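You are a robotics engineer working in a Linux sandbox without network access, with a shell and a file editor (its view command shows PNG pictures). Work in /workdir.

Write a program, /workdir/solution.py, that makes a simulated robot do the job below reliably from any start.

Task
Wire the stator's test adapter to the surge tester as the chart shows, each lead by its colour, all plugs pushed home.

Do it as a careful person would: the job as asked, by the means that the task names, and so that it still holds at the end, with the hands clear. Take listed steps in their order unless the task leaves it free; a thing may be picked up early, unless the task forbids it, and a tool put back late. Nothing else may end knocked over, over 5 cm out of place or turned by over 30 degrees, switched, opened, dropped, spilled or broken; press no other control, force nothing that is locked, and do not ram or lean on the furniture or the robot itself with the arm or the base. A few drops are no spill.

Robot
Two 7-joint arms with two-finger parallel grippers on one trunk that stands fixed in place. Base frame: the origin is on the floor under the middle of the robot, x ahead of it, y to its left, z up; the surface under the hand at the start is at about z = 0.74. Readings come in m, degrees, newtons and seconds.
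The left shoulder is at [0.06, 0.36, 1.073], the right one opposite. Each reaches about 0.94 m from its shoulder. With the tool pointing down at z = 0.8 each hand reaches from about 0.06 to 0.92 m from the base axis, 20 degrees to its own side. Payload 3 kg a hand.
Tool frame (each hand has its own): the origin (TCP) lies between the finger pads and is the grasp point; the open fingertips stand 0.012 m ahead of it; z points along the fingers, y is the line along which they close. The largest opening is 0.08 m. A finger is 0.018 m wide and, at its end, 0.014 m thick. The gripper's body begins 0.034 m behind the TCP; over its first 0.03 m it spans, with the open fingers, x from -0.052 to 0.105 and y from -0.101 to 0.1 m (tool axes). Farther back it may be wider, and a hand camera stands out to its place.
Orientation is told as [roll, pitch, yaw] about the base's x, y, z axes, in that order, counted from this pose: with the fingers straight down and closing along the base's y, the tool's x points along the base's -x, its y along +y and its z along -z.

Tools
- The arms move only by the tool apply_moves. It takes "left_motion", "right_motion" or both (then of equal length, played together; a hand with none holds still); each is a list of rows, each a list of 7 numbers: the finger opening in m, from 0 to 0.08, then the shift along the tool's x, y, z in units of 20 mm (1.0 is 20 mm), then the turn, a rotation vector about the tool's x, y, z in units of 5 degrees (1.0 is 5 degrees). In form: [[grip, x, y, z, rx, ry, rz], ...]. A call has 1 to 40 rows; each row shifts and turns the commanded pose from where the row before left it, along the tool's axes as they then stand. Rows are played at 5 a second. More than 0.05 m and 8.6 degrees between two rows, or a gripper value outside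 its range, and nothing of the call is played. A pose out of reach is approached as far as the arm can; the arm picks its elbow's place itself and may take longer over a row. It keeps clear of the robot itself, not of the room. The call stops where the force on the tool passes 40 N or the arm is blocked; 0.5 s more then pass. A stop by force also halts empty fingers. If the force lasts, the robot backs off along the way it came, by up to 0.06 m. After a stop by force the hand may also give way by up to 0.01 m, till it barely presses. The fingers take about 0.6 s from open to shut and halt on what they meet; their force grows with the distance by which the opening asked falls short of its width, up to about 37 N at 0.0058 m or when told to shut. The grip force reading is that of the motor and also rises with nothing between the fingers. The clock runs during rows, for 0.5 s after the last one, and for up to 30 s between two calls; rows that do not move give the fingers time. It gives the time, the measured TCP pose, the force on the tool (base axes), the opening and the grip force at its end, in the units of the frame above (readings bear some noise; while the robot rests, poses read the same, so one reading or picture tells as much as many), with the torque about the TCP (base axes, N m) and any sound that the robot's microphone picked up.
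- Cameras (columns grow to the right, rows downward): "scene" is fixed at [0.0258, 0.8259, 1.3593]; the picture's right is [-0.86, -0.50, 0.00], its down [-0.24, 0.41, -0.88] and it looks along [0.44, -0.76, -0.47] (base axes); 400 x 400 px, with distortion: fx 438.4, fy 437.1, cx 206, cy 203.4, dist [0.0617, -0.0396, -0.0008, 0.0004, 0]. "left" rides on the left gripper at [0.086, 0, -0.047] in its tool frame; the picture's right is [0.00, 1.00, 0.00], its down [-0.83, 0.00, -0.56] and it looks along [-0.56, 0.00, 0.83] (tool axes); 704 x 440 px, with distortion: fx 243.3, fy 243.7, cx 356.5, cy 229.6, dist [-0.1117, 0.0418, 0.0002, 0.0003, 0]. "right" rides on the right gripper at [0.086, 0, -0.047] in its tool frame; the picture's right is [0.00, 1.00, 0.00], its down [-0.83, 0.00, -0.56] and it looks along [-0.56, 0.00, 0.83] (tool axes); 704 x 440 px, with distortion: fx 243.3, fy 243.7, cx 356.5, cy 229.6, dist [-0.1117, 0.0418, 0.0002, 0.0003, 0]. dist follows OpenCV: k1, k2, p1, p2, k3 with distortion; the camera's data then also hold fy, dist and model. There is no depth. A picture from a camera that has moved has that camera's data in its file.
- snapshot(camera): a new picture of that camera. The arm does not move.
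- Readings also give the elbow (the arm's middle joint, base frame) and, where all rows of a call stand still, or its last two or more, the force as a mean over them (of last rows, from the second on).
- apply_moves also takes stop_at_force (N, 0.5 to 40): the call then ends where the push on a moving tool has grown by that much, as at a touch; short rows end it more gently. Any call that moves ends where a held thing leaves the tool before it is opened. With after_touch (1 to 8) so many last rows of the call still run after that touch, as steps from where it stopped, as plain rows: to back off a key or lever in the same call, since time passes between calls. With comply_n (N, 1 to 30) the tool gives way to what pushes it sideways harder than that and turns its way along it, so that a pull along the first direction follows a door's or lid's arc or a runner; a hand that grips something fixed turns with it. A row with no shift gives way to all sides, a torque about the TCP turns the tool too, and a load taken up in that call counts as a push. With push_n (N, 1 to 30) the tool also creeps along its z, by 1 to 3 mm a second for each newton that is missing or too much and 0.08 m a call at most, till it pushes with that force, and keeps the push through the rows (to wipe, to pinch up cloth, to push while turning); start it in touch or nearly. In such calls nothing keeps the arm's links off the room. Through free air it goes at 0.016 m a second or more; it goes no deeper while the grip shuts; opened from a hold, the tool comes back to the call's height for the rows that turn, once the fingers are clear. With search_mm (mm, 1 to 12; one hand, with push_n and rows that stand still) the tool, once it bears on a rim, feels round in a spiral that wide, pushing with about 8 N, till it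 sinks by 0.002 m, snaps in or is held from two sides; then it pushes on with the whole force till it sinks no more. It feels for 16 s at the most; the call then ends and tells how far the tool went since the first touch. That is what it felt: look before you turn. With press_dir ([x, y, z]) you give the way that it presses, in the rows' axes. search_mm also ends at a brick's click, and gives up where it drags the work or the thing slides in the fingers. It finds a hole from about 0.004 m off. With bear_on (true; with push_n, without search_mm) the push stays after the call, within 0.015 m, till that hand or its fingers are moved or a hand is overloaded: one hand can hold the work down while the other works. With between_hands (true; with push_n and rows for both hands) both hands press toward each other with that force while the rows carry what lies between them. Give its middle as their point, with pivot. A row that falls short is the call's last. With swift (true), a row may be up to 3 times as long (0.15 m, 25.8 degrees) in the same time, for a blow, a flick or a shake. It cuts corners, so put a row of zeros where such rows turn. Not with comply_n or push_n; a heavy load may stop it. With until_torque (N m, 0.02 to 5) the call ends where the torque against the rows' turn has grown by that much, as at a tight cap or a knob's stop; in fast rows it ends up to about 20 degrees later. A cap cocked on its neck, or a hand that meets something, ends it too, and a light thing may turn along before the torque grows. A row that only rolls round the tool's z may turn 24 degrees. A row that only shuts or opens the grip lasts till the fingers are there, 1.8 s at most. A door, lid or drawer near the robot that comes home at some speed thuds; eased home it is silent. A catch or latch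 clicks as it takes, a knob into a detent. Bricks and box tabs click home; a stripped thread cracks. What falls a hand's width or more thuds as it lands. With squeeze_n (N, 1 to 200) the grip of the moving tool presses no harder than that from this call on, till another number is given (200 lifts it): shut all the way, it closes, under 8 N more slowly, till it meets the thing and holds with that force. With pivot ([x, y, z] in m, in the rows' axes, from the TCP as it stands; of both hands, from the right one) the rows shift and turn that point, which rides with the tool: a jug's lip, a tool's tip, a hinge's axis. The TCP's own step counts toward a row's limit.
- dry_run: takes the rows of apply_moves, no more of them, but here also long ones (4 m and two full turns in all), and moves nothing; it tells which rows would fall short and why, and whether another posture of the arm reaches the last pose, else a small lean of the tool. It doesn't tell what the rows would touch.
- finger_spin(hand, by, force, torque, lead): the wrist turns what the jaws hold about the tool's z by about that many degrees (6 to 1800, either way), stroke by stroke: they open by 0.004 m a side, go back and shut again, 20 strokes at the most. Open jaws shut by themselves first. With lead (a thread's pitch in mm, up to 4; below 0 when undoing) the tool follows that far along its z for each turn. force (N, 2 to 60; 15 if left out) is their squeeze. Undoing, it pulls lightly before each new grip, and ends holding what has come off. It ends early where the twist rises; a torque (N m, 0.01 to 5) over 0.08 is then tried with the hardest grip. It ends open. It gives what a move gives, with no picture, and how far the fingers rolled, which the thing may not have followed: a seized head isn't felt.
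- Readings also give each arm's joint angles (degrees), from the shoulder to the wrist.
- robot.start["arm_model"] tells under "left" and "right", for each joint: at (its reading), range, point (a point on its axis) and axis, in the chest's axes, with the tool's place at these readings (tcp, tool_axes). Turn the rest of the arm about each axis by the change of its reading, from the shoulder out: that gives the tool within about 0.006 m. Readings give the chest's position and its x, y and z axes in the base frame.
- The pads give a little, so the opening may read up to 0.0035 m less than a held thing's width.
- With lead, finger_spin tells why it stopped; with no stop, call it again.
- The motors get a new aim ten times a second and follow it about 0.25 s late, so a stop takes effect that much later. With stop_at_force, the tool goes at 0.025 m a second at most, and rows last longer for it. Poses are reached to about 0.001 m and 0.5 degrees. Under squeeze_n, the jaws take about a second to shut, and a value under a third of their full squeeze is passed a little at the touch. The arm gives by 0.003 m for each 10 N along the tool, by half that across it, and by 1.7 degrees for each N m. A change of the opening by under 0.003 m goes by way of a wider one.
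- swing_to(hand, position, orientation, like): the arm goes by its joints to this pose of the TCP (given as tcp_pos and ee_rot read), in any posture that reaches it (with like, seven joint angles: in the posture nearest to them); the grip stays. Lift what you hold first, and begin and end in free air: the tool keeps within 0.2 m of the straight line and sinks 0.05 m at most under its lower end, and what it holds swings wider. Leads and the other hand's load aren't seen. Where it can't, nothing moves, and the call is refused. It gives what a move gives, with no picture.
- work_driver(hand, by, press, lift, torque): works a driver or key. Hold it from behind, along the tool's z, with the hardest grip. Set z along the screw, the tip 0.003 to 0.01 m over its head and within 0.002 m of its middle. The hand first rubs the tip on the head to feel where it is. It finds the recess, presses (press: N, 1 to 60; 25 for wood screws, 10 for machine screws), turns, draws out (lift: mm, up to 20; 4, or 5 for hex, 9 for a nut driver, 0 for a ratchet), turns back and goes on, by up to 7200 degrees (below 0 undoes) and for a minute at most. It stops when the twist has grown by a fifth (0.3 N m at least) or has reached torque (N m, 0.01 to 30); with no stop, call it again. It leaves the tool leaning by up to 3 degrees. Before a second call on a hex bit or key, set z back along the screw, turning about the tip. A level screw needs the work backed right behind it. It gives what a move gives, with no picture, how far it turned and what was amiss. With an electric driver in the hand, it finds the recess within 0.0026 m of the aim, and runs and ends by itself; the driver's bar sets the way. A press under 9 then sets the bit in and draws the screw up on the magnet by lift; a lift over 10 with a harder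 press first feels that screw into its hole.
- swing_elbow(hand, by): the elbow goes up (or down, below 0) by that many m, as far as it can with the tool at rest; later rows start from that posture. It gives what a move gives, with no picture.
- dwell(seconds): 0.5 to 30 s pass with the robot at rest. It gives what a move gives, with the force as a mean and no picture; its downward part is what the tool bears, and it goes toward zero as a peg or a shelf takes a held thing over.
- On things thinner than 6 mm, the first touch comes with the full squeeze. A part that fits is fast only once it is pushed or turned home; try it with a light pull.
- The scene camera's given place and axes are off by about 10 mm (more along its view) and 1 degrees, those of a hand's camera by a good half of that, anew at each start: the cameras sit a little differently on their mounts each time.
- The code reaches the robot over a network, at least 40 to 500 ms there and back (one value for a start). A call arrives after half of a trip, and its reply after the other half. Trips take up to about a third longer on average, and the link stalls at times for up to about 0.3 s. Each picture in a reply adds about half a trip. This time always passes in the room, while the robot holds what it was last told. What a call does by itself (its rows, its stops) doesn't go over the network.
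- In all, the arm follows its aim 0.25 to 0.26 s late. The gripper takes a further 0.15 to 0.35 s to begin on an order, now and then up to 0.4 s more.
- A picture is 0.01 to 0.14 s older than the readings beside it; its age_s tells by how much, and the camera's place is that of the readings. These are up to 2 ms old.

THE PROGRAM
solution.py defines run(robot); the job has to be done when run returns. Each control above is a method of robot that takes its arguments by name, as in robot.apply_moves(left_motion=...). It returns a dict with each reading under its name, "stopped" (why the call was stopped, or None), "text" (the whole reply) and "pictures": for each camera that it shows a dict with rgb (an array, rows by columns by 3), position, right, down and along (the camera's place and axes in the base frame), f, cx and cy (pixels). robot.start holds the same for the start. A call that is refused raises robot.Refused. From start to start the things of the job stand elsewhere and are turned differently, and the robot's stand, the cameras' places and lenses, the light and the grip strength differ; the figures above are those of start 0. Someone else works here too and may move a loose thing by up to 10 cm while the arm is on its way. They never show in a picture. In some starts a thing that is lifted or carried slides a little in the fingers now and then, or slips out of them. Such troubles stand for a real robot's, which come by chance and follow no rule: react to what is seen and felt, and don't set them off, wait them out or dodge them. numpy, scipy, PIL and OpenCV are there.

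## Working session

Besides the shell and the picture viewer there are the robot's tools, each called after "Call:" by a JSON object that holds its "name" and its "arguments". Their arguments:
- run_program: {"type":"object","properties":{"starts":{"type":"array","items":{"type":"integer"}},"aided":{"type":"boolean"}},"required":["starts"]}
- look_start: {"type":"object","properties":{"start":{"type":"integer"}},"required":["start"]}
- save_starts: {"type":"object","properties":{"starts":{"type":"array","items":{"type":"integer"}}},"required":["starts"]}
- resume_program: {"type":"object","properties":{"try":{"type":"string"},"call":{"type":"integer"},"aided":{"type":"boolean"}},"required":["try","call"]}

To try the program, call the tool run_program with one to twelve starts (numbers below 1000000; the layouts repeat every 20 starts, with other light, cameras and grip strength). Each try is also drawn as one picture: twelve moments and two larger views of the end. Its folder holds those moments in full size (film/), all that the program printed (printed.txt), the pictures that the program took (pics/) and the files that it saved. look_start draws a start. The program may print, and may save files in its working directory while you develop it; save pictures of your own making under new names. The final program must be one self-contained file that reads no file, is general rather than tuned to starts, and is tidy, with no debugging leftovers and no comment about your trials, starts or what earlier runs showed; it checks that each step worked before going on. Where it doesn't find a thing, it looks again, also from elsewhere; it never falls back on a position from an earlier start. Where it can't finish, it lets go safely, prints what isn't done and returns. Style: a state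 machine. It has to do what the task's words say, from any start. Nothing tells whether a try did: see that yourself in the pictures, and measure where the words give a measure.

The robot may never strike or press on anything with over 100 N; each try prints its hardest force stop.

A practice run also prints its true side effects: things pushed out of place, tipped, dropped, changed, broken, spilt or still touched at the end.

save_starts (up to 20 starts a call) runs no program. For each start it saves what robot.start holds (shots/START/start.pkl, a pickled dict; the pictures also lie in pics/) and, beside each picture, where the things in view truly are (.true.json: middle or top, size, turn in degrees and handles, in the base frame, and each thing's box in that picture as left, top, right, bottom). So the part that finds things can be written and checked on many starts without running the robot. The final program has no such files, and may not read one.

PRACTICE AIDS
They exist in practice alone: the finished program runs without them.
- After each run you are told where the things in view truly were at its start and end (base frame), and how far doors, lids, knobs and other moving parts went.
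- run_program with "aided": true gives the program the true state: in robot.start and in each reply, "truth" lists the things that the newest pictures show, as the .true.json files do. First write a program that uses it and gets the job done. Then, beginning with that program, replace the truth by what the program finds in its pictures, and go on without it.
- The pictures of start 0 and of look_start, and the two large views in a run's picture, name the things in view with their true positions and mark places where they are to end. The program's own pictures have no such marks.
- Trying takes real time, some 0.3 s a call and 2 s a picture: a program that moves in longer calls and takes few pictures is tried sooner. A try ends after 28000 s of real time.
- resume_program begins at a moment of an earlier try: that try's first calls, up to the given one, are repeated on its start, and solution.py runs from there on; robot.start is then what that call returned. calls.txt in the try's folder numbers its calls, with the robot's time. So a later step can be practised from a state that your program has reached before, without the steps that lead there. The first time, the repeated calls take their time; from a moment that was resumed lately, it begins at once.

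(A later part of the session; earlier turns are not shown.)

```bash
cd /workdir && head -c 29000 src/f_job.py
```

```text
# ---------------------------------------------------------------- the job

MOST_ROUNDS = 60            # looks over the bench, each followed by one piece of work
BENCH_STANCES = [(0.17, 0.08, 0.28), (0.13, 0.2, 0.25), (0.24, 0.04, 0.2), (0.1, -0.08, 0.28)]  # back, outward, up


class Trouble(Exception):
    """A step did not work as it should."""


def require(done, trouble):
    if not done:
        raise Trouble(trouble)


class Wiring:
    """The state machine: each state is a method that does one step and returns the next state."""

    def __init__(self, robot):
        self.left, self.right = self.arms = Arm(robot, "left"), Arm(robot, "right")
        self.scene = Scene({})
        self.sightings, self.chart_view = [], None
        self.wiring = {}            # End -> index of its socket
        self.plugged = {}           # End -> how far its plug was seen to stand out of the socket
        self.pressed = set()        # ends whose plug was gripped again and felt to be home
        self.snagged = set()        # ends whose plug the fingers could not get hold of
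        self.setbacks = Counter()   # by End, and by state where no plug is in work
        self.plugs, self.cables = [], {}
        self.task = None
        self.grip_high = 0.0        # how much higher than planned the fingers hold the plug
        self.rounds = self.fruitless_rounds = 0

    # ---- helpers

    def park(self, arm):
        pose = aimed([0.36, 0.62 * arm.side, self.scene.bench + 0.38], 15 * arm.side, 0)
        return arm.is_at(pose) or arm.travel([pose], self.scene)

    def make_way_for(self, arm):
        require(self.park(self.left if arm is self.right else self.right), "the idle arm did not get out of the way")

    def looks_from(self, arm, poses):
        """Pictures from those of the poses that the hand can get to, taken as they are asked for."""
        arm.opening = 0.0
        for pose in poses:
            if self.scene.room([pose]) > 0.02 and arm.travel([pose], self.scene):
                yield arm.look()
            else: print('   no view', arm.hand, pose.p)  #D

    def seat(self, end, tilt):
        """The hand's pose with this end's plug home."""
        panel = self.scene.panels[end.kind]
        return holding(panel.sockets[self.wiring[end]], panel.yaw, tilt)

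    def sockets_of(self, colour):
        return np.array([self.scene.panels[kind].sockets[self.wiring[End(colour, kind)]] for kind in INSTRUMENTS])

    def is_home(self, end):
        return self.plugged.get(end, 1.0) < (0.003 if end in self.pressed else 0.0015)

    def undone(self):
        return [End(*end) for end in itertools.product(LEAD_COLOURS, INSTRUMENTS) if not self.is_home(End(*end))]

    # ---- finding out what is where

    def find_instruments(self):
        for arm in self.arms:
            arm.jaws(0)
        self.make_way_for(self.left)
        panels = {}
        places = itertools.product((0.42, 0.47, 0.36), (0.0, -0.17, 0.17, -0.32), [USUAL_BENCH + 0.23])
        for view in self.looks_from(self.left, [aimed(place, 0, 22) for place in places]):
            panels = {**find_panels(view), **panels}
            if len(panels) == len(INSTRUMENTS):
                self.scene = Scene(panels)
                return self.find_chart
        raise Trouble("the sockets of the tester and of the adapter were not both found")

    def chart_views(self):
        """Pictures of the bench beside the instruments, from out of the chart's reach."""
        self.make_way_for(self.left)
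        panel = self.scene.panels["tester"]
        stances = [(0.15, 0.29, 8), (0.22, 0.38, 0), (0.1, 0.22, 20), (0.26, 0.15, 20), (0.26, 0.0, 0), (0.26, -0.3, -30)]
        return self.looks_from(self.left, [
            aimed(at_height(panel.centre - back * panel.inward - side * panel.right, self.scene.bench + 0.25),
                  panel.yaw + yaw, 36) for back, side, yaw in stances])

    def place_chart(self, view):
        """Puts the chart into the scene if the picture shows it."""
        chart = find_chart(view, self.scene.bench)
        if chart:
            self.scene, self.chart_view = Scene(self.scene.panels, chart), view
        return bool(chart)

    def find_chart(self):
        require(any(map(self.place_chart, self.chart_views())), "the wiring chart was not found")
        return self.calibrate

    def calibrate(self):
        """Sees the sockets from several sides, which tells where they are and how the cameras sit."""
        stances = [(0, -30, 12, 0), (0, 0, 34, 0), (0, 30, 12, 0), (0, 0, 12, 22), (1, 0, 12, -22)]
        for distance in (0.24, 0.21, 0.28):
            for arm, kinds in ((self.left, INSTRUMENTS), (self.right, INSTRUMENTS[::-1])):
                self.make_way_for(arm)
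                panels = [self.scene.panels[kind] for kind in kinds]
                poses = [watching(panels[which].centre, distance, panels[which].yaw + yaw * arm.side, tilt, roll * arm.side)
                         for which, yaw, tilt, roll in stances]
                for view in self.looks_from(arm, poses):
                    self.sightings += sight_sockets(arm.hand, view, self.scene)
            mounts, panels, doubt = adjust(self.sightings, self.scene.panels)
            print('CAL', [(s.hand[0], s.panel.kind[0], len(s.indices)) for s in self.sightings], mounts, {k: (p.centre, p.yaw) for k, p in panels.items()}, doubt)  #D
            if doubt < 0.0012:
                self.scene = Scene(panels, self.scene.chart)
                for arm in self.arms:
                    arm.mount = mounts[arm.hand]
                for seen in self.sightings:
                    seen.view.set_mount(mounts[seen.hand])
                self.chart_view.set_mount(self.left.mount)
                self.sightings = [seen._replace(panel=panels[seen.panel.kind]) for seen in self.sightings]
                return self.read_chart
        raise Trouble("the sockets could not be measured well enough")

    def take_wiring(self, view):
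        """Adds what the picture shows of the chart; tells whether each end now has a socket of its own."""
        if self.place_chart(view):
            for end, index in read_wiring(view, self.scene.chart, self.sightings).items():
                self.wiring[End(*end)] = index
        print('WIRING', self.wiring)  #D
        return len({(end.kind, index) for end, index in self.wiring.items()}) == 2 * len(LEAD_COLOURS)

    def read_chart(self):
        require(self.take_wiring(self.chart_view) or any(map(self.take_wiring, self.chart_views())),
                "the wiring chart could not be read")
        return self.survey

    def bench_views(self, arm, stances):
        panel = self.scene.panels["tester" if arm is self.left else "adapter"]
        return list(self.looks_from(arm, [
            aimed(at_height(panel.centre - back * panel.inward - outward * arm.side * panel.right, self.scene.bench + up),
                  panel.yaw, -10) for back, outward, up in stances]))

    def survey(self):
        """Looks over the bench for the leads and their loose plugs, from more places if the last look led nowhere."""
        self.task = None
        self.rounds += 1
        if self.rounds > MOST_ROUNDS:
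            return self.finish
        views = {}
        for arm in sorted(self.arms, key=lambda arm: arm.pose().p[2]):
            if self.fruitless_rounds:
                self.make_way_for(arm)
            views[arm] = self.bench_views(arm, BENCH_STANCES if self.fruitless_rounds else BENCH_STANCES[:1])
        if any(chart_has_moved(view, self.scene.chart) for view in views[self.left][:1]):
            print('CHART MOVED')  #D
            any(map(self.place_chart, self.chart_views()))
        self.take_in(views[self.left] + views[self.right])
        print('SURVEY', self.rounds, self.left.reply['clock'], *[f'{p.colour[0]}({p.p[0]:.3f} {p.p[1]:.3f} {p.yaw:.0f} {p.doubt:.2f})' for p in self.plugs])  #D
        return self.choose

    def loose_plugs(self, view, colour, tint):
        """The plugs on the bench, without those that only seem to lie there while they stick in their sockets."""
        seats = self.sockets_of(colour) - PLUG_BODY / 2 * self.scene.panels["tester"].inward - view.position
        plugs = []
        for plug in find_plugs(view, colour, tint, self.scene.bench):
            sight = unit(plug.p - PLUG_BODY / 2 * heading(plug.yaw) - view.position)
            hidden = [End(colour, kind) in self.plugged and np.linalg.norm(np.cross(seat, sight)) < 0.025
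                      for kind, seat in zip(INSTRUMENTS, seats)]
            if not any(hidden) and (plug.doubt < 0.12 or self.fruitless_rounds):
                plugs.append(plug)
        return plugs

    def take_in(self, views):
        plugs, covered = [], {colour: np.zeros(MAP.shape[:2], bool) for colour in LEAD_COLOURS}
        for view in views:
            for colour, tint in lead_maps(view, self.scene).items():
                plugs += self.loose_plugs(view, colour, tint)
                covered[colour] |= tint > 0.35
        self.plugs = distinct(plugs)
        self.cables = {colour: MAP[cells] for colour, cells in covered.items()}

    def examine(self, arm, kind, ends):
        """Looks down on an instrument's sockets, again from elsewhere if in doubt, and notes how these plugs sit."""
        self.make_way_for(arm)
        panel, views = self.scene.panels[kind], []
        middle = panel.sockets[[self.wiring[end] for end in ends]].mean(axis=0)
        poses = [watching(middle + side * panel.right, distance, panel.yaw, tilt)
                 for side, distance, tilt in ((-0.04, 0.23, -8), (0.05, 0.23, 4), (0.0, 0.28, 0))]
        for view in itertools.islice(self.looks_from(arm, poses), 2):
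            views.append(view)
            for end in ends:
                out = standing_out(views, end.colour, panel, self.wiring[end])
                if out is None:
                    self.plugged.pop(end, None)
                else:
                    self.plugged[end] = out
            print('    OUT', kind, *[f'{e.colour[0]} {1000 * self.plugged.get(e, np.nan):.1f}' for e in ends])  #D
            if all(map(self.is_home, ends)):
                break
        require(views, "the sockets could not be looked at")

    def inspect(self):
        """Looks at all eight sockets."""
        for arm, kind in zip(self.arms, INSTRUMENTS):
            self.examine(arm, kind, [End(colour, kind) for colour in LEAD_COLOURS])
        return self.survey if self.undone() else self.finish

    # ---- deciding

    def loose_ends(self):
        """Each end that is not plugged in, with the loose plug that is to serve it."""
        pairs = []
        for colour in LEAD_COLOURS:
            ends = [End(colour, kind) for kind in INSTRUMENTS if End(colour, kind) not in self.plugged]
            plugs = [plug for plug in self.plugs if plug.colour == colour]
            count = min(len(ends), len(plugs))
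            matchings = [list(zip(some_ends, some_plugs)) for some_ends in itertools.combinations(ends, count)
                         for some_plugs in itertools.permutations(plugs, count)]
            pairs += min(matchings, key=lambda matching: sum(
                np.sum((self.seat(end, 0).p - plug.p) ** 2) + plug.doubt for end, plug in matching))
        return pairs

    def urgency(self, pair):
        """Inner leads go first and the longest span last, so that cables do not come to lie over loose plugs."""
        end, plug = pair
        panel, sockets = self.scene.panels[end.kind], self.sockets_of(end.colour)
        begun = any(other.colour == end.colour for other in self.plugged)
        depth = 0 if begun else np.median((panel.centre - self.cables[end.colour]) @ panel.inward)
        outward = abs((plug.p - sockets.mean(axis=0)) @ panel.right)
        return (depth + 2 * np.linalg.norm(sockets[0] - sockets[1]) + 0.3 * outward
                + 0.004 * min(crowding(plug, self.cables), 60) + 0.15 * self.setbacks[end])

    def fitting_tilts(self, end, plug):
        return [tilt for tilt in TILTS[end.kind] if self.scene.room([holding(plug.p, plug.yaw, tilt)]) > 0.007]

    def way_of(self, pick):
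        """All poses from above the plug until the hand has let go of it again, or None."""
        grasp, seat = holding(pick.plug.p, pick.plug.yaw, pick.tilt), self.seat(pick.end, pick.tilt)
        carry = carry_way(grasp, shifted(seat, -STAND_OFF * self.scene.panels[pick.end.kind].inward), self.scene)
        return carry and [raised(grasp, self.scene), grasp, *carry, seat, withdrawn(seat)]

    def plan_pick(self, end, plug):
        best, plan = 0, None
        for tilt in self.fitting_tilts(end, plug):
            way = self.way_of(Pick(None, end, plug, tilt))
            arm, ease = easiest(self.arms, way, self.scene) if way else (None, 0)
            if ease > best + 5:
                best, plan = ease, (self.approach, Pick(arm, end, plug, tilt))
            if ease > 25:
                break
        return plan

    def plan_stroke(self, state, end, ways):
        for way in ways:
            arm, ease = easiest(self.arms, way, self.scene)
            if ease:
                return state, Stroke(arm, end, way)
        return None

    def plan_sweep(self, end, plug):
        return self.plan_stroke(self.sweep, end, sweep_ways(plug, self.cables, self.scene))

    def plan_drag(self, end, plug):
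        """Draws a plug, or one that lies beside it, to where both will be freest."""
        options = []
        for mover in [plug, *blockers(plug, self.plugs)]:
            for way, moved in drag_ways(mover, self.plugs, self.scene):
                plugs = [moved if other is mover else other for other in self.plugs]
                wanted = moved if mover is plug else plug
                options.append((400 * len(blockers(wanted, plugs)) + 100 * len(blockers(moved, plugs))
                                + 300 * (not self.fitting_tilts(end, moved)) + crowding(moved, self.cables), way))
        return self.plan_stroke(self.drag, end, [way for _, way in sorted(options, key=lambda option: option[0])])

    def plans(self):
        """What could be done next, each as a state and its task or as None, the most fitting first."""
        for end in self.undone():
            if end in self.plugged:
                yield self.grip_again, Pick(self.arms[INSTRUMENTS.index(end.kind)], end, None, TILTS[end.kind][0])
        pairs = sorted(self.loose_ends(), key=self.urgency)
        print('   ', *[f'{e.colour[0]}{e.kind[0]}:{self.urgency((e, p)):.2f}/{crowding(p, self.cables)}/{len(self.fitting_tilts(e, p))}' + 'B' * len(blockers(p, self.plugs)) for e, p in pairs])  #D
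        for end, plug in pairs:
            if not self.fitting_tilts(end, plug):
                yield self.plan_sweep(end, plug) or self.plan_drag(end, plug)
        for end, plug in pairs:
            hemmed_in = blockers(plug, self.plugs) or (end in self.snagged and crowding(plug, self.cables))
            yield self.plan_drag(end, plug) if hemmed_in else self.plan_pick(end, plug)
        for end, plug in pairs:
            yield self.plan_sweep(end, plug) or self.plan_drag(end, plug) or self.plan_pick(end, plug)

    def choose(self):
        for state, self.task in filter(None, self.plans()):
            return state
        self.fruitless_rounds += 1
        return self.inspect if self.fruitless_rounds < 4 else self.finish

    # ---- making room

    def begin_stroke(self):
        arm, end, way = self.task
        self.snagged.discard(end)
        self.make_way_for(arm)
        arm.opening = 0.0
        require(arm.travel(way, self.scene) and arm.move(shifted(way[1], 0.017 * UP)), "no way to the lead")

    def sweep(self):
        """Hooks a lead that lies too near the instruments for the hand, and draws it out."""
        arm, end, (_, start, stop, _) = self.task
        print('SWEEP', arm.hand, *end, start.p, stop.p)  #D
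        self.begin_stroke()
        if not arm.move(start, stride=0.002, stop_at_force=3):
            show(arm, 'touched')  #D
            require(arm.pose().p[2] - start.p[2] < 0.006, "something lies under the fingers")
        if not arm.move(stop, stride=0.005, stop_at_force=8):
            show(arm, 'held up')  #D
            self.setbacks[end] += 1
        return self.come_away

    def drag(self):
        """Bears lightly on a plug and draws it aside, so that the fingers get room."""
        arm, end, (_, start, stop, _) = self.task
        print('DRAG', arm.hand, *end, start.p, stop.p)  #D
        self.begin_stroke()
        require(not arm.move(shifted(start, -0.004 * UP), stride=0.0015, stop_at_force=2), "no plug under the fingers")
        show(arm, 'touched')  #D
        now = arm.pose()
        arm.play(arm.still(3) + arm.rows(between([now, shifted(now, stop.p - start.p)], 0.003, 5)),
                 push_n=3, press_dir=(now.R.T @ -UP).tolist())
        return self.come_away

    # ---- plugging in

    def approach(self):
        """Goes above the plug and measures it from close by, since it may have been moved."""
        arm, end, plug, tilt = self.task
        print('PICK', arm.hand, *end, tilt)  #D
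        self.make_way_for(arm)
        arm.opening = PICK_OPENING
        require(arm.travel(self.way_of(self.task), self.scene), "no way to the plug")
        view = arm.look()
        found = find_plugs(view, plug.colour, lead_maps(view, self.scene)[plug.colour], self.scene.bench)
        print('    close', *[f'{p.colour[0]}({p.p[0]:.3f} {p.p[1]:.3f} {p.yaw:.0f} {p.doubt:.2f})' for p in found])  #D
        found = [near for near in found if np.linalg.norm(near.p - plug.p) < 0.02 and abs(wrapped(near.yaw - plug.yaw)) < 20]
        if not found:
            self.snagged.add(end)
        require(found, "the plug is no longer where it was")
        self.task = self.task._replace(plug=found[0])
        way = self.way_of(self.task)
        require(way and self.scene.room(way[1:2]) > 0.004, "no room at the plug")
        return self.grasp

    def holds_plug(self, arm):
        return arm.opening == 0 and 0.0095 < arm.gap() < 0.0145

    def grasp(self):
        arm, end, plug, tilt = self.task
        grasp = holding(plug.p, plug.yaw, tilt)
        self.snagged.add(end)
        require(arm.move(shifted(grasp, 0.017 * UP)), "no way down to the plug")
        if not arm.move(grasp, stride=0.0015, stop_at_force=3):
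            show(arm, 'touched')  #D
            require(arm.pose().p[2] - grasp.p[2] < 0.0055, "something lies under the fingers")
            arm.move(shifted(arm.pose(), 0.001 * UP))
        arm.jaws(0)
        show(arm, 'shut')  #D
        if arm.gap() > 0.0145:
            arm.jaws(PICK_OPENING)
            arm.move(shifted(grasp, 0.0035 * UP))
            arm.jaws(0)
            show(arm, 'shut again')  #D
        require(self.holds_plug(arm), "the fingers did not close on the plug alone")
        self.snagged.discard(end)
        self.grip_high = arm.pose().p[2] - grasp.p[2]
        return self.carry

    def carry(self):
        arm, way = self.task.arm, self.way_of(self.task)
        arrived = arm.move(*way[2:5], shifted(way[5], self.grip_high * UP), stride=0.015, turn=5)
        show(arm, 'carried')  #D
        require(self.holds_plug(arm), "the plug slipped out of the fingers")
        require(arrived, "the plug was held up on its way")
        arm.look()  #D
        return self.insert

    def push_in(self, line):
        """Pushes the held plug in along a line through this pose; how far it stays short of home."""
        arm, end, _, tilt = self.task
        inward, seat = self.scene.panels[end.kind].inward, self.seat(end, tilt)
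        arm.move(shifted(line, ((seat.p - line.p) @ inward + 0.007) * inward), stride=0.0012, stop_at_force=15)
        show(arm, 'pushed short %.1f' % (1000 * (seat.p - arm.pose().p) @ inward))  #D
        return 0.0 if arm.heard("snap") else (seat.p - arm.pose().p) @ inward

    def insert(self):
        """Lines the pin up and pushes it in, feeling for the hole if it meets the rim."""
        arm, end, _, tilt = self.task
        inward, seat = self.scene.panels[end.kind].inward, shifted(self.seat(end, tilt), self.grip_high * UP)
        for out in (0.021, 0.019, 0.018):
            arm.move(shifted(seat, -out * inward))
            if np.linalg.norm(np.cross(arm.pose().p - seat.p, inward)) < 0.0007:
                break
        short = self.push_in(seat)
        if short > 0.008:
            arm.move(shifted(arm.pose(), -0.002 * inward))
            arm.play(arm.still(5), push_n=14, search_mm=8, press_dir=(arm.pose().R.T @ inward).tolist())
            show(arm, 'searched short %.1f' % (1000 * (seat.p - arm.pose().p) @ inward))  #D
            short = 0.0 if arm.heard("snap") else self.push_in(arm.pose())
        require(short < 0.008, "the pin did not find its socket")
        return self.release

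    def grip_again(self):
        """Takes hold of a plug that stands out of its socket, now in line with it, and pushes it home."""
        arm, end, _, tilt = self.task
        print('PRESS', arm.hand, *end)  #D
        seat = self.seat(end, tilt)
        grip = shifted(seat, -self.plugged[end] * self.scene.panels[end.kind].inward)
        self.make_way_for(arm)
        arm.opening, self.grip_high = PICK_OPENING, 0.0
        require(arm.travel([withdrawn(grip), grip, seat], self.scene)
                and arm.move(shifted(grip, -0.02 * grip.R[:, 2]))
                and arm.move(grip, stride=0.003, stop_at_force=5), "no way to the plug in its socket")
        arm.jaws(0)
        show(arm, 'shut')  #D
        require(self.holds_plug(arm), "the fingers did not close on the plug in its socket")
        require(self.push_in(arm.pose()) < 0.0025, "the plug does not go home")
        self.pressed.add(end)
        return self.release

    def release(self):
        arm, end = self.task[:2]
        arm.jaws(PICK_OPENING)
        require(arm.move(withdrawn(arm.pose()), stride=0.015), "the hand did not come away from the plug")
        self.examine(arm, end.kind, [end])
        require(end in self.plugged, "the plug did not stay in its socket")
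        self.fruitless_rounds = 0
        return self.survey if self.undone() else self.inspect

    # ---- when something goes wrong

    def after_trouble(self, state):
        """The state that follows one that failed."""
        if state == self.finish:
            return None
        if self.task is None:
            self.setbacks[state] += 1
            return state if self.setbacks[state] < 3 else self.finish
        ladder = [self.recover, self.set_down, self.come_away, self.survey]
        return ladder[ladder.index(state) + 1] if state in ladder else self.recover

    def free_spots(self):
        """Poses in which the held plug can be laid clear of other leads and within its own lead's reach, best first."""
        _, end, plug, tilt = self.task
        panel, sockets = self.scene.panels[end.kind], self.sockets_of(end.colour)
        own, far = sockets if end.kind == INSTRUMENTS[0] else sockets[::-1]
        outward, origin = unit(own - far), plug.p if plug else own
        reach = max(np.linalg.norm(own - far) + 0.06, np.linalg.norm(origin - far))
        spots = [Plug(end.colour, at_height(own - back * panel.inward + side * outward, self.scene.bench + PLUG_HALF),
                      yaw_of(outward + ahead * panel.inward), 0)
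                 for back in np.arange(0.13, 0.32, 0.03) for side in np.arange(-0.12, 0.2, 0.03) for ahead in (0.2, 1)]
        others = other_cables(spots[0], self.cables)
        spots = sorted((spot for spot in spots if np.linalg.norm(spot.p - far) < reach), key=lambda spot: (
            0.003 * count_within(others, spot.p, spot.yaw, -0.08, 0.025, 0.04) + np.linalg.norm(spot.p - origin)))
        return [holding(spot.p, spot.yaw, tilt) for spot in spots[:30] if tilt in self.fitting_tilts(end, spot)]

    def recover(self):
        """Takes a plug that is still held over a free place, from which it can be picked anew."""
        arm, end = self.task[:2]
        self.setbacks[end] += 1
        if not self.holds_plug(arm):
            return self.come_away
        self.plugged.pop(end, None)
        self.pressed.discard(end)
        inward = self.scene.panels[end.kind].inward
        if np.linalg.norm(arm.pose().p - self.seat(end, self.task.tilt).p) < STAND_OFF:
            arm.move(shifted(arm.pose(), -STAND_OFF * inward), stride=0.003)
        for goal in self.free_spots():
            way = carry_way(arm.pose(), goal, self.scene)
            if way and arm.chain.ease(arm.joints(), [arm.pose(), *way], self.scene)[0] > 0:
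                print('    to spot', goal.p)  #D
                arm.move(*way[:3], shifted(goal, 0.025 * UP), stride=0.015, turn=5)
                break
        return self.set_down

    def set_down(self):
        arm = self.task.arm
        if self.holds_plug(arm):
            now = arm.pose()
            low = at_height(now.p, self.scene.bench + tip_drop(self.task.tilt) + TIP_LIFT + max(self.grip_high, 0))
            arm.move(Pose(low, now.R), stride=0.002, stop_at_force=3)
            show(arm, 'set down')  #D
        return self.come_away

    def come_away(self):
        """Lets go of whatever is between the fingers and takes the hand up."""
        arm = self.task.arm
        if arm.opening == 0 and arm.gap() > 0.0015:
            arm.jaws(PICK_OPENING)
        now = arm.pose()
        if now.p[2] < self.scene.bench + CARRY_HEIGHT - 0.01:
            arm.move(max(raised(now, self.scene), withdrawn(now), key=lambda pose: min(self.scene.room([pose]), 0.02)))
        return self.survey

    def finish(self):
        """Takes both empty hands clear of the bench."""
        for arm in sorted(self.arms, key=lambda arm: arm.pose().p[2]):
            if not self.park(arm):
                arm.straighten(self.scene, 0.35)
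        return None


def run(robot):
    job = Wiring(robot)
    state = job.find_instruments
    while state:
        try:
            state = state()
        except (Trouble, robot.Refused, ValueError) as trouble:
            print(f"Trouble in {state.__name__}: {trouble}")
            if not isinstance(trouble, Trouble): import traceback; traceback.print_exc()  #D
            state = job.after_trouble(state)
    for end in job.undone():
        print(f"Not done: the {end.colour} lead is not plugged home at the {end.kind}.")
    if not job.undone():
        print("All four leads are wired as the chart shows, with all eight plugs home.")
    print('\n' * 3000)  #D
```

```bash
cd /workdir && cat dev/fake.py dev/off.py dev/resume.py dev/log.sh src/z_dbg.py; cat dev/t20.py; ls dev runs | head -120
```

```text
exec(open('dev/off.py').read())
import re
array=np.array
class Fake:
    class Refused(Exception): pass
    def __init__(s,start):
        s.start=start;s.r={k:v for k,v in start.items()};s.r['stopped']=None;s.r['text']='';s.ch={h:Chain(start,h) for h in('left','right')};s.log=[]
    def set(s,h,q):
        p,R=s.ch[h].forward(q)[:2];s.r=dict(s.r)
        s.r[h+'_joint angles']=np.degrees(q[0]).tolist();s.r[h+'_tcp_pos']=p[0].tolist();s.r[h+'_ee_rot']=Rotation.from_matrix(R[0]@DOWN).as_euler('xyz',degrees=True).tolist();return s.r
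    def sim(s,h,rows):
        q=np.radians([s.r[h+'_joint angles']]);p=np.array(s.r[h+'_tcp_pos']);R=axes_of(s.r[h+'_ee_rot']);c=s.ch[h]
        for r in rows:
            P=Pose(p+R@np.array(r[1:4])*.02,R@Rotation.from_rotvec(np.array(r[4:])*5,degrees=True).as_matrix())
            for x in between([Pose(p,R),P],0.02,5):
                q2,e=c.solve(q,x,4)
                if e[0]>2e-3 or (q2[0]<c.limits[:,0]).any() or (q2[0]>c.limits[:,1]).any() or q2[0,3]>np.radians(165): return q,False
                q=q2
            p,R=P
        return q,True
    def apply_moves(s,**k):
        h='left' if 'left_motion' in k else 'right';q,ok=s.sim(h,k[h+'_motion']);s.log.append('m%d'%len(k[h+'_motion'])+'' if ok else 'mX');return s.set(h,q)
    def dry_run(s,**k):
        h='left' if 'left_motion' in k else 'right';return {'text':'every row is in reach' if s.sim(h,k[h+'_motion'])[1] else 'would fall short'}
    def swing_to(s,hand,position,orientation,like):
        s.log.append('S');return s.set(hand,np.radians([like]))
def from_run(run):
    txt=open(f'runs/{run}/printed.txt').read().split('\n')
    m,P=[eval(x) for x in re.findall(r'\{.*?\}',[l for l in txt if l.startswith('CAL')][-1])]
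    P={k:Panel(k,*v) for k,v in P.items()}
    for f in sorted(glob.glob(f'runs/{run}/pics/*_left.png'))[1:9]:
        c=find_chart(pic(f,m['left']),P['tester'].centre[2]-.05)
        if c: break
    F=Fake(pickle.load(open('shots/%d/start.pkl'%(int(run.split('start')[1])%20),'rb')));J=Wiring(F);J.scene=Scene(P,c)
    J.wiring=eval([l for l in txt if l.startswith('WIRING')][-1][7:])
    for a in J.arms: a.mount=m[a.hand]
    return J,F
import pickle,time,os
exec(open('solution.py').read())
class R: pass
def setup(i):
    r=R();r.start=pickle.load(open(f'shots/{i}/start.pkl','rb'));J=Wiring(r)
    L={n:(h,p) for n,h,p,_ in pickle.load(open(f'data/{i}/log.pkl','rb'))};cal=pickle.load(open(f'data/{i}/cal.pkl','rb'))
    if not os.path.exists(f'data/cal{i}.pkl'):
        V={n:View(p,cal[h[0]][0]) for n,(h,p) in L.items()}
        S=Scene({k:Panel(k,*v) for k,v in {**cal['l'][1],**cal['r'][1]}.items()})
        m,P,d=adjust([s for n in V if 'cal' in n for s in sight_sockets(L[n][0],V[n],S)],S.panels)
        pickle.dump((m,{k:(p.centre,p.yaw) for k,p in P.items()}),open(f'data/cal{i}.pkl','wb'))
    m,P=pickle.load(open(f'data/cal{i}.pkl','rb'));V={n:View(p,m[h]) for n,(h,p) in L.items()}
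    J.scene=Scene({k:Panel(k,*v) for k,v in P.items()},find_chart(V['chart0'],.74))
    J.wiring={End(c,k):j for c,js in zip(('red','yellow','blue','green'),((1,0),(2,1),(3,2),(0,4))) for k,j in zip(INSTRUMENTS,js)}
    J.take_in([V['l_over'],V['r_over']]);return J,V
import json,glob
def pic(path,mount=np.zeros(6)):
    j=json.load(open(path[:-4]+'.json'));j['rgb']=cv2.imread(path)[...,::-1];return View(j,np.array(mount))
np.set_printoptions(suppress=True,precision=4,linewidth=200)
# resume.py RUN body.py : builds solution.py = sources + state of that run + body (defines go(job))
import sys,re,glob,subprocess
subprocess.run('./build.sh',check=True)
exec(open('dev/off.py').read())
run,body=sys.argv[1:3]
txt=open(f'runs/{run}/printed.txt').read().split('\n')
cal=[l for l in txt if l.startswith('CAL')][-1];wir=[l for l in txt if l.startswith('WIRING')][-1][7:]
array=np.array
m,P=[eval(x) for x in re.findall(r'\{.*?\}',cal)]
for f in sorted(glob.glob(f'runs/{run}/pics/*_left.png'))[1:8]:
    c=find_chart(pic(f,m['left']),.74)
    if c: break
yaw=yaw_of(c.right)+90;foot=c.rows[0]-0.202*c.slope
open('solution.py','a').write(f'''
def run(robot):
    array=np.array
    job=Wiring(robot)
    job.scene=Scene({{k:Panel(k,*v) for k,v in {P!r}.items()}},Chart({foot!r},{yaw}))
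    for a in job.arms: a.mount={m!r}[a.hand]
    job.wiring={wir}
    try: go(job)
    finally: print('\\n'*3000)
'''+open(body).read())
#!/bin/bash
grep -v '^$' /workdir/runs/$1/printed.txt | grep -v "^CAL\|^WIRING\|^{'" | cut -c1-${2:-210}
np.set_printoptions(suppress=True, precision=4, linewidth=250)  #D
def show(a, tag=''):  #D
    l = a.reply; h = a.hand  #D
    print('   ', tag, h[0], l['clock'], l[h + '_tcp_pos'], l[h + '_ee_rot'], 'F', l[h + '_ft_force'], 'gap', l[h + '_finger_gap'], (l['stopped'] or '').replace('the force on the tool changed by as much as was asked', 'FORCE').split('; the commanded')[0][:150], [x[:200] for x in l['text'].split('\n') if not x.startswith(('left', 'right', 'chest', 'clock', 'stopped'))] or '')  #D
exec(open('dev/off.py').read())
for i in range(20):
    J,V=setup(i);t2=time.time();o=[]
    for e,p in sorted(J.loose_ends(),key=J.urgency):
        if J.fitting_tilts(e,p):
            k=J.plan_pick(e,p);o.append(e.colour[0]+e.kind[0]+':'+(f'{k[1].arm.hand[0].upper()}{k[1].tilt}' if k else f'NONE{p.p[:2]}{p.yaw:.0f}'))
        else:
            k=J.plan_sweep(e,p);o.append(e.colour[0]+e.kind[0]+':'+(f's{np.linalg.norm(k[1].way[1].p-p.p)*100:.0f}' if k else 'NOSWEEP'))
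        o[-1]+='B'*len(blockers(p,J.plugs))+('d' if J.plan_drag(e,p) else '')
    J.task=Pick(J.left,e,p,28)
    print(i,*o,'moved',chart_has_moved(V['l_over'],J.scene.chart),len(J.free_spots()),'t %.1f'%(time.time()-t2))
for e in J.wiring: 
    s=J.seat(e,TILTS[e.kind][0]);print(e,J.scene.room([s]),J.scene.room([shifted(s,0.007*heading(0))]))
dev:
arm.py
base.py
chart.py
cm.py
common.py
crop.py
dbg.py
fake.py
held.py
kin.py
log.sh
mont.py
off.py
plug.py
resume.py
so.py
t1.py
t10.py
t11.py
t12.py
t13.py
t14.py
t15.py
t16.py
t17.py
t18.py
t19.py
t2.py
t20.py
t21.py
t22.py
t23.py
t3.py
t4.py
t5.py
t6.py
t7.py
t8.py
t9.py
vis.py

runs:
002_start0
003_start0
004_start0
005_start0
006_start1
006_start10
007_start0
007_start2
007_start3
007_start4
007_start5
007_start6
007_start7
007_start8
007_start9
008_start11
008_start12
008_start13
008_start14
008_start15
008_start16
008_start17
008_start18
008_start19
009_start27
010_start27
011_start21
011_start24
011_start30
011_start31
012_start31
013_start31
014_start31
015_start30
016_start30
016_start31
016_start37
016_start39
017_start31
018_start31
019_start37
```

```bash
cd /workdir && cat src/b_view.py src/c_plug.py
```

```text
# ---------------------------------------------------------------- pictures

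class View:
    """A picture with the pose of its camera, corrected by the error of its mount (shift, turn)."""

    def __init__(self, picture, mount):
        self.picture = picture
        self.rgb = np.ascontiguousarray(picture["rgb"])
        self.grey = self.rgb.astype(np.float32).mean(axis=2)
        self.size = np.array(self.grey.shape[::-1])
        self.focal = np.array([picture["f"], picture.get("fy", picture["f"])])
        self.centre = np.array([picture["cx"], picture["cy"]])
        self.dist = np.array(picture.get("dist", np.zeros(5)), float)
        self.set_mount(mount)

    def set_mount(self, mount):
        axes = np.column_stack([self.picture[name] for name in ("right", "down", "along")])
        self.position = np.array(self.picture["position"]) + axes @ mount[:3]
        self.axes = axes @ Rotation.from_rotvec(mount[3:]).as_matrix()

    def distort(self, flat):
        k1, k2, p1, p2, k3 = self.dist
        x, y = flat[..., 0], flat[..., 1]
        r2 = x * x + y * y
        radial = 1 + r2 * (k1 + r2 * (k2 + r2 * k3))
        return np.stack([x * radial + 2 * p1 * x * y + p2 * (r2 + 2 * x * x),
                         y * radial + 2 * p2 * x * y + p1 * (r2 + 2 * y * y)], axis=-1)

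    def project(self, points):
        local = (np.asarray(points) - self.position) @ self.axes
        flat = np.clip(local[..., :2] / np.maximum(local[..., 2:], 1e-4), -4, 4)
        return self.distort(flat) * self.focal + self.centre

    def rays(self, pixels):
        seen = (np.asarray(pixels, float) - self.centre) / self.focal
        flat = seen.copy()
        for _ in range(25):
            flat += 0.7 * (seen - self.distort(flat))
        return unit(np.concatenate([flat, np.ones_like(flat[..., :1])], axis=-1) @ self.axes.T)

    def shows(self, point, border):
        pixel = self.project(point)
        return bool((pixel >= border).all() and (pixel < self.size - border).all())

    def scale(self, point):
        """Pixels per metre at a point."""
        return self.focal[0] / np.linalg.norm(point - self.position)

    def sample(self, image, points):
        """The image's values at a grid of points in the room."""
        pixels = self.project(points).astype(np.float32)
        return cv2.remap(image, pixels[..., 0], pixels[..., 1], cv2.INTER_CUBIC)

    @cached_property
    def tints(self):
        """For each lead colour, how much of each pixel has it (0 to 1), whatever the colour cast."""
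        rgb = self.rgb.astype(np.float32) + 4
        plain = rgb[(rgb.min(axis=2) > 0.65 * rgb.max(axis=2)) & (self.grey > 0.5 * np.median(self.grey))]
        rgb /= np.median(plain / plain.mean(axis=1, keepdims=True), axis=0)
        hue, saturation, _ = cv2.split(cv2.cvtColor(rgb, cv2.COLOR_RGB2HSV))
        return {colour: np.clip(2.5 - abs(wrapped(hue - middle)) / 10, 0, 1)
                * np.clip((saturation - faint) / (full - faint), 0, 1)
                for colour, (middle, faint, full) in LEAD_COLOURS.items()}


# ---------------------------------------------------------------- sockets

def dark_dots(view):
    """The pixels that stand out most as darker than everything close around them."""
    log = np.log(view.grey + 15)
    best = np.zeros_like(log)
    for radius in (2.0, 3.0, 4.5, 7.0):
        smooth = cv2.GaussianBlur(log, (0, 0), radius / 4)
        ring = [cv2.warpAffine(smooth, np.float32([[1, 0, radius * np.cos(a)], [0, 1, 0.8 * radius * np.sin(a)]]),
                               log.shape[::-1], borderMode=cv2.BORDER_REPLICATE) for a in np.arange(8) * np.pi / 4]
        best = np.maximum(best, np.min(ring, axis=0) - smooth)
    rows, columns = np.nonzero((best > 0.04) & (best == cv2.dilate(best, np.ones((5, 5)))))
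    return np.column_stack([columns, rows])[np.argsort(-best[rows, columns])[:400]].astype(float)


def match_socket(view, panel, point):
    """Pixel and likeness of the socket that lies within 3 mm of a point of the panel."""
    step, size, reach = 0.00025, 38, 12
    span = step * np.arange(-size - reach, size + reach + 1)
    patch = view.sample(view.grey, grid(point, panel.right, -UP, span, span))
    r = np.hypot(*np.meshgrid(span[reach:-reach], span[reach:-reach]))
    rim = 0.5 * (abs(r - 0.0074) < 0.0003) if panel.kind == "tester" else 0.8 * (r > 0.0075)
    model = cv2.GaussianBlur((1 - 0.9 * (r < 0.0025) - rim).astype(np.float32), (0, 0), 0.7 / view.scale(point) / step)
    score = cv2.matchTemplate(patch, model, cv2.TM_CCOEFF_NORMED)
    row, column = np.unravel_index(np.argmax(score), score.shape)
    if not (0 < row < 2 * reach and 0 < column < 2 * reach):
        return view.project(point), 0.0

    def peak(a, b, c):
        return 0.5 * (a - c) / min(a - 2 * b + c, -1e-9)

    across = column - reach + peak(*score[row, column - 1:column + 2])
    down = row - reach + peak(*score[row - 1:row + 2, column])
    return view.project(point + step * (across * panel.right - down * UP)), float(score[row, column])


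def label_patch(view, panel, socket):
    """The label above a socket, as dark print on a light ground."""
    points = grid(socket, panel.right, -UP, np.arange(-0.019, 0.019, 0.0005), np.arange(-0.03, -0.009, 0.0005))
    return view.sample(view.grey, points) * (1 if panel.kind == "tester" else -1)


def is_labelled(view, panel):
    """Whether print stands above each socket, as it does not above the holes of a pegboard."""
    tones = [np.percentile(abs(label_patch(view, panel, socket)[7:37, 22:55]), [12, 88]) for socket in panel.sockets]
    return all(dark < 0.8 * light for dark, light in tones)


def find_panels(view):
    """The best row of five sockets for each instrument that the picture shows."""
    dots = dark_dots(view)
    dots = dots[view.rays(dots)[:, 2] < -0.1]
    rays = view.rays(dots)
    level = rays / -rays[:, 2:]
    span = level[None] - level[:, None]
    drop = 4 * SOCKET_PITCH / np.maximum(np.linalg.norm(span, axis=2), 1e-6)
    plausible = ((abs(view.position[2] - drop - SOCKET_HEIGHT - USUAL_BENCH) < 0.05)
                 & (-span[..., 1] > 1.5 * abs(span[..., 0])))
    panels, best = {}, dict.fromkeys(INSTRUMENTS, 0.7)
    for i, j in zip(*np.nonzero(plausible)):
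        middle, yaw = view.position + drop[i, j] * (level[i] + level[j]) / 2, yaw_of(span[i, j]) + 90
        for kind in INSTRUMENTS:
            panel = Panel(kind, middle, yaw)
            misses = np.linalg.norm(view.project(panel.sockets)[:, None] - dots, axis=2).min(axis=1)
            if misses.max() > 1.5 + 0.002 * view.scale(middle) or not is_labelled(view, panel):
                break
            likeness = np.mean([match_socket(view, panel, socket)[1] for socket in panel.sockets])
            if likeness > best[kind]:
                panels[kind], best[kind] = panel, likeness
    return panels


Sighting = namedtuple("Sighting", "hand view panel indices pixels")


def sight_sockets(hand, view, scene):
    """Where the picture plainly shows sockets of the known panels."""
    out = []
    for kind, panel in find_panels(view).items():
        if np.linalg.norm(panel.centre - scene.panels[kind].centre) < 0.04:
            matches = {index: match_socket(view, panel, socket) for index, socket in enumerate(panel.sockets)
                       if unit(socket - view.position) @ panel.inward > 0.45 and view.shows(socket, 25)}
            indices = [index for index, (_, likeness) in matches.items() if likeness > 0.85]
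            if indices:
                out.append(Sighting(hand, view, panel, indices, np.array([matches[index][0] for index in indices])))
    return out


def adjust(sightings, panels):
    """Mount errors of both cameras and poses of both panels that agree with all sightings, and the doubt left."""
    def unpack(x):
        return ({"left": x[:6], "right": x[6:12]},
                {kind: Panel(kind, [*x[12 + 3 * i:14 + 3 * i], x[18]], x[14 + 3 * i]) for i, kind in enumerate(INSTRUMENTS)})

    def misses(x):
        mounts, placed = unpack(x)
        out = [0.1 * x[:12] / np.tile([0.004, 0.004, 0.008, 0.008, 0.008, 0.008], 2)]
        for seen in sightings:
            seen.view.set_mount(mounts[seen.hand])
            out.append((seen.view.project(placed[seen.panel.kind].sockets[seen.indices]) - seen.pixels).ravel())
        return np.concatenate(out)

    first = [*np.zeros(12), *itertools.chain(*([*panels[kind].centre[:2], panels[kind].yaw] for kind in INSTRUMENTS)),
             panels["tester"].centre[2]]
    fit = least_squares(misses, first, loss="soft_l1", f_scale=0.4, x_scale="jac")
    noise = max(np.sqrt(np.mean(misses(fit.x)[12:] ** 2)), 0.1)
    doubt = noise * np.sqrt(np.diag(np.linalg.inv(fit.jac.T @ fit.jac + 1e-6 * np.eye(len(first)))))
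    return *unpack(fit.x), doubt[[0, 1, 2, 6, 7, 8, 12, 13, 15, 16, 18]].max()


# ---------------------------------------------------------------- the chart

def stripes(view, colour):
    """Pixels of the left and right end of each straight, roughly level stripe of a colour."""
    _, labels, stats, _ = cv2.connectedComponentsWithStats((view.tints[colour] > 0.2).astype(np.uint8))
    out = []
    for label in np.nonzero(stats[1:, cv2.CC_STAT_AREA] > 60)[0] + 1:
        pixels = np.argwhere(labels == label)[:, ::-1].astype(float)
        middle = pixels.mean(axis=0)
        axes = np.linalg.svd(pixels - middle, full_matrices=False)[2]
        along, across = ((pixels - middle) @ axes.T).T
        if 7 < np.ptp(along) / (3.5 * across.std() + 1e-6) < 45 and abs(axes[0, 0]) > 0.7:
            ends = middle + np.outer([along.min(), along.max()], axes[0])
            out.append(ends[np.argsort(-ends[:, 0])])               # hand cameras see the room upside down
    return out


def find_chart(view, bench):
    """The chart, known by its four coloured bars, or None."""
    for bars in itertools.product(*(stripes(view, colour) for colour in LEAD_COLOURS)):
        order = np.argsort([-bar[:, 1].mean() for bar in bars])
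        ends = np.array(bars)[order]
        rays = view.rays(ends[-1])
        left, right = view.position + rays * (bench + 0.042 - view.position[2]) / rays[:, 2:]
        fit = least_squares(lambda x: (view.project(Chart(at_height(x, bench), x[2]).bars) - ends).ravel(),
                            [*(left + right)[:2] / 2, yaw_of(right - left) + 90], x_scale=[0.01, 0.01, 2], max_nfev=20)
        if abs(fit.fun).max() < 5:
            return Chart(at_height(fit.x, bench), fit.x[2], [list(LEAD_COLOURS)[i] for i in order])
    return None


def chart_has_moved(view, chart):
    """Whether a bar of the chart is missing from where the picture should show it."""
    for colour, row in zip(chart.colours[2:], chart.rows[2:]):
        band = grid(row, chart.right, chart.slope, np.arange(-0.06, 0.06, 0.002), np.arange(-0.016, 0.016, 0.002))
        if not view.shows(band, 0) or np.mean(view.sample(view.tints[colour], band).max(axis=0) > 0.15) > 0.85:
            return False
    return True


def glyph(patch):
    """The dark print in a patch, cut to its bounds and scaled, so that two labels can be compared."""
    ink, paper = np.percentile(patch, [4, 75])
    dark = np.clip((paper - patch) / max(paper - ink, 1e-6), 0, 1).astype(np.float32)
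    _, labels, stats, _ = cv2.connectedComponentsWithStats((dark > 0.5).astype(np.uint8))
    tall = np.nonzero(stats[1:, cv2.CC_STAT_HEIGHT] > 0.4 * len(patch))[0] + 1
    if len(tall) == 0:
        return np.zeros(24 * 24)
    x, y, width, height = cv2.boundingRect(np.isin(labels, tall).astype(np.uint8))
    cut = cv2.resize(dark[y:y + height, x:x + width], (24, 24), interpolation=cv2.INTER_AREA)
    cut = cv2.GaussianBlur(cut, (0, 0), 1.2).ravel()
    return unit(cut - cut.mean() + 1e-9)


def read_wiring(view, chart, sightings):
    """{(colour, instrument): index of its socket} for each name on the chart that plainly matches a label."""
    wiring, across, down = {}, np.arange(-0.029, 0.029, 0.0008), np.arange(-0.022, 0.022, 0.0008)
    for kind, column in (("tester", -0.102), ("adapter", 0.102)):
        labels = [(index, glyph(label_patch(seen.view, seen.panel, seen.panel.sockets[index])))
                  for seen in sightings if seen.panel.kind == kind for index in seen.indices]
        for colour, row in zip(chart.colours, chart.rows):
            name = glyph(view.sample(view.grey, grid(row + column * chart.right, chart.right, -chart.slope, across, down)))
            likeness = np.zeros(5)
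            for index, label in labels:
                likeness[index] = max(likeness[index], label @ name)
            second, best = np.sort(likeness)[-2:]
            if best > 0.8 and best > second + 0.1:
                wiring[colour, kind] = int(np.argmax(likeness))
    return wiring


# ---------------------------------------------------------------- plugs and leads

Plug = namedtuple("Plug", "colour p yaw doubt")     # p is the root of the pin, which points along the yaw
CELL = 0.002
MAP = grid(np.zeros(3), heading(90), heading(0), np.arange(-0.9, 0.8, CELL), np.arange(0.14, 0.9, CELL))


def plug_parts():
    """Corners of a plug's body, of its sleeve and of a stub of its cable."""
    def ring(x, radius):
        angles = np.arange(8) * np.pi / 4
        return np.column_stack([np.full(8, x), radius * np.cos(angles), radius * np.sin(angles)])

    signs = np.array(list(itertools.product((-1, 1), repeat=3)))
    body = np.vstack([signs * ([PLUG_BODY / 2, PLUG_HALF, PLUG_HALF] - 0.002 * (1 - axis)) for axis in np.eye(3)])
    return [body - [PLUG_BODY / 2, 0, 0], np.vstack([ring(-PLUG_BODY, 0.0052), ring(-0.042, 0.0026)]),
            np.vstack([ring(-0.042, 0.002), ring(-0.05, 0.002)])]


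PLUG_PARTS = plug_parts()


def pointing(position, yaw, pitch=0.0):
    return Pose(position, Rotation.from_euler("yz", [-pitch, yaw], degrees=True).as_matrix())


def outline_distance(view, pose, pixels, parts=PLUG_PARTS):
    """Distance of the pixels from the outline of a plug, below 0 inside it."""
    out = []
    for part in parts:
        corners = view.project(pose.p + part @ pose.R.T)
        corners = corners[cv2.convexHull(corners.astype(np.float32), returnPoints=False)[:, 0]]
        normals = unit((np.roll(corners, -1, axis=0) - corners) @ [[0, -1], [1, 0]] + 1e-12)
        out.append((pixels @ normals.T - (corners * normals).sum(axis=1)).max(axis=1))
    return np.min(out, axis=0)


def window(view, colour, pose):
    """The pixels on and around a plug that no other colour covers, and their tints."""
    margin = 0.005 * view.scale(pose.p) + 2
    corners = view.project(pose.p + np.vstack(PLUG_PARTS) @ pose.R.T)
    low = np.clip(corners.min(axis=0) - margin, 0, view.size).astype(int)
    high = np.clip(corners.max(axis=0) + margin, 0, view.size).astype(int)
    pixels = np.mgrid[low[0]:high[0], low[1]:high[1]].reshape(2, -1).T
    pixels = pixels[outline_distance(view, pose, pixels, PLUG_PARTS[:2]) < margin]
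    pixels = pixels[sum(tint[pixels[:, 1], pixels[:, 0]] for name, tint in view.tints.items() if name != colour) < 0.3]
    return pixels, view.tints[colour][pixels[:, 1], pixels[:, 0]]


def fit_plug(views, colour, place, spread):
    """The numbers x for which a plug at place(x) best explains the pictures, and the share left unexplained."""
    x, misfit = np.zeros(len(spread)), 1.0
    for blur in (3.5, 2.2):
        seen = [(view, *window(view, colour, place(x))) for view in views]
        area = sum(tint.sum() for _, _, tint in seen)
        if area < 20:
            return x, 1.0

        def misses(x):
            pose = place(x)
            return np.concatenate([0.5 - 0.5 * np.tanh(2 * (outline_distance(view, pose, pixels) + 0.25) / blur) - tint
                                   for view, pixels, tint in seen] + [0.3 * x / spread])

        x = x + least_squares(lambda step: misses(x + step), np.zeros(len(x)), x_scale=0.3 * spread, loss="soft_l1",
                              f_scale=0.3, ftol=2e-3, max_nfev=15).x
        misfit = float((misses(x)[:-len(x)] ** 2).sum() / area)
    return x, misfit


def fit_lying_plug(view, colour, middle, yaw):
    """The plug that lies flat near this middle of its body and this yaw."""
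    def place(x):
        return pointing(middle + [x[0], x[1], 0] + PLUG_BODY / 2 * heading(yaw + x[2]), yaw + x[2])

    x, misfit = fit_plug([view], colour, place, np.array([0.01, 0.01, 20]))
    return Plug(colour, place(x).p, wrapped(yaw + x[2]), misfit)


def lead_maps(view, scene):
    """For each colour, its tint on those cells of the bench that the picture shows from above."""
    points = MAP + UP * (scene.bench + 0.005)
    rays = unit(points - view.position)
    shown = (rays[..., 2] < -0.45) & (rays @ view.axes[:, 2] > 0.4)
    maps = {}
    for colour, tint in view.tints.items():
        maps[colour] = np.clip(view.sample(tint, points), 0, 1) * shown
        some = maps[colour] > 0.1
        maps[colour][some] *= ~np.any([block.hides(view.position, points[some]) for block in scene.blocks], axis=0)
    return maps


def find_plugs(view, colour, tint, bench):
    """The plugs of one colour that lie on the bench: thick places of the lead that have a plug's outline."""
    thick = cv2.GaussianBlur(tint, (0, 0), 0.005 / CELL)
    peaks = np.argwhere((thick > 0.55) & (thick == cv2.dilate(thick, np.ones((17, 17)))))
    plugs = []
    for peak in sorted(map(tuple, peaks), key=lambda peak: -thick[peak])[:5]:
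        cells = MAP[thick > 0.75 * thick[peak]]
        cells = cells[np.linalg.norm(cells - MAP[peak], axis=1) < 0.024]
        middle = at_height(cells.mean(axis=0), bench + PLUG_HALF)
        yaw = yaw_of(np.linalg.svd(cells - cells.mean(axis=0), full_matrices=False)[2][0])
        fits = [fit_lying_plug(view, colour, middle, yaw + turn) for turn in (0, 180)]
        if min(fit.doubt for fit in fits) > 0.06:
            fits += [fit_lying_plug(view, colour, middle, yaw + turn) for turn in (90, 270)]
        plug = min(fits, key=lambda fit: fit.doubt)
        if plug.doubt < 0.25 and view.shows(plug.p, 6) and view.shows(plug.p - 0.045 * heading(plug.yaw), 6):
            plugs.append(plug)
    return plugs


def standing_out(views, colour, panel, index):
    """How far a plug of this colour stands out of a socket from being home, or None if there is none."""
    fits = []
    for out in (0.0, 0.008):
        def place(x):
            root = panel.sockets[index] - (out + x[0]) * panel.inward + x[1] * panel.right + x[2] * UP
            return Pose(root, Rotation.from_euler("xz", [x[3], panel.yaw], degrees=True).as_matrix())

        x, misfit = fit_plug(views, colour, place, np.array([0.01, 0.0001, 0.0001, 30]))
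        fits.append((misfit, out + x[0]))
    misfit, out = min(fits)
    return out if misfit < 0.2 and out < PLUG_PIN + 0.002 else None


def distinct(plugs):
    """The surest sighting of each plug, two of a colour at most."""
    kept = []
    for plug in sorted(plugs, key=lambda plug: plug.doubt):
        same = [other for other in kept if other.colour == plug.colour]
        if len(same) < 2 and all(np.linalg.norm(other.p - plug.p) > 0.04 for other in same):
            kept.append(plug)
    return kept


def count_within(points, origin, yaw, back, front, half_width):
    """How many of the points lie over a rectangle of the bench that runs along the yaw."""
    along, across = (points - origin) @ heading(yaw), (points - origin) @ heading(yaw + 90)
    return int(((along > back) & (along < front) & (abs(across) < half_width)).sum())


def footprint(plug):
    """Points round the edge of a lying plug, from its sleeve to the tip of its pin."""
    along = np.arange(-0.036, PLUG_PIN, 0.003)
    half = np.select([along < -PLUG_BODY, along <= 0], [0.004, PLUG_HALF], 0.002)
    return np.vstack([plug.p + np.outer(along, heading(plug.yaw)) + np.outer(half, heading(plug.yaw + side))
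                      for side in (-90, 90)])
```

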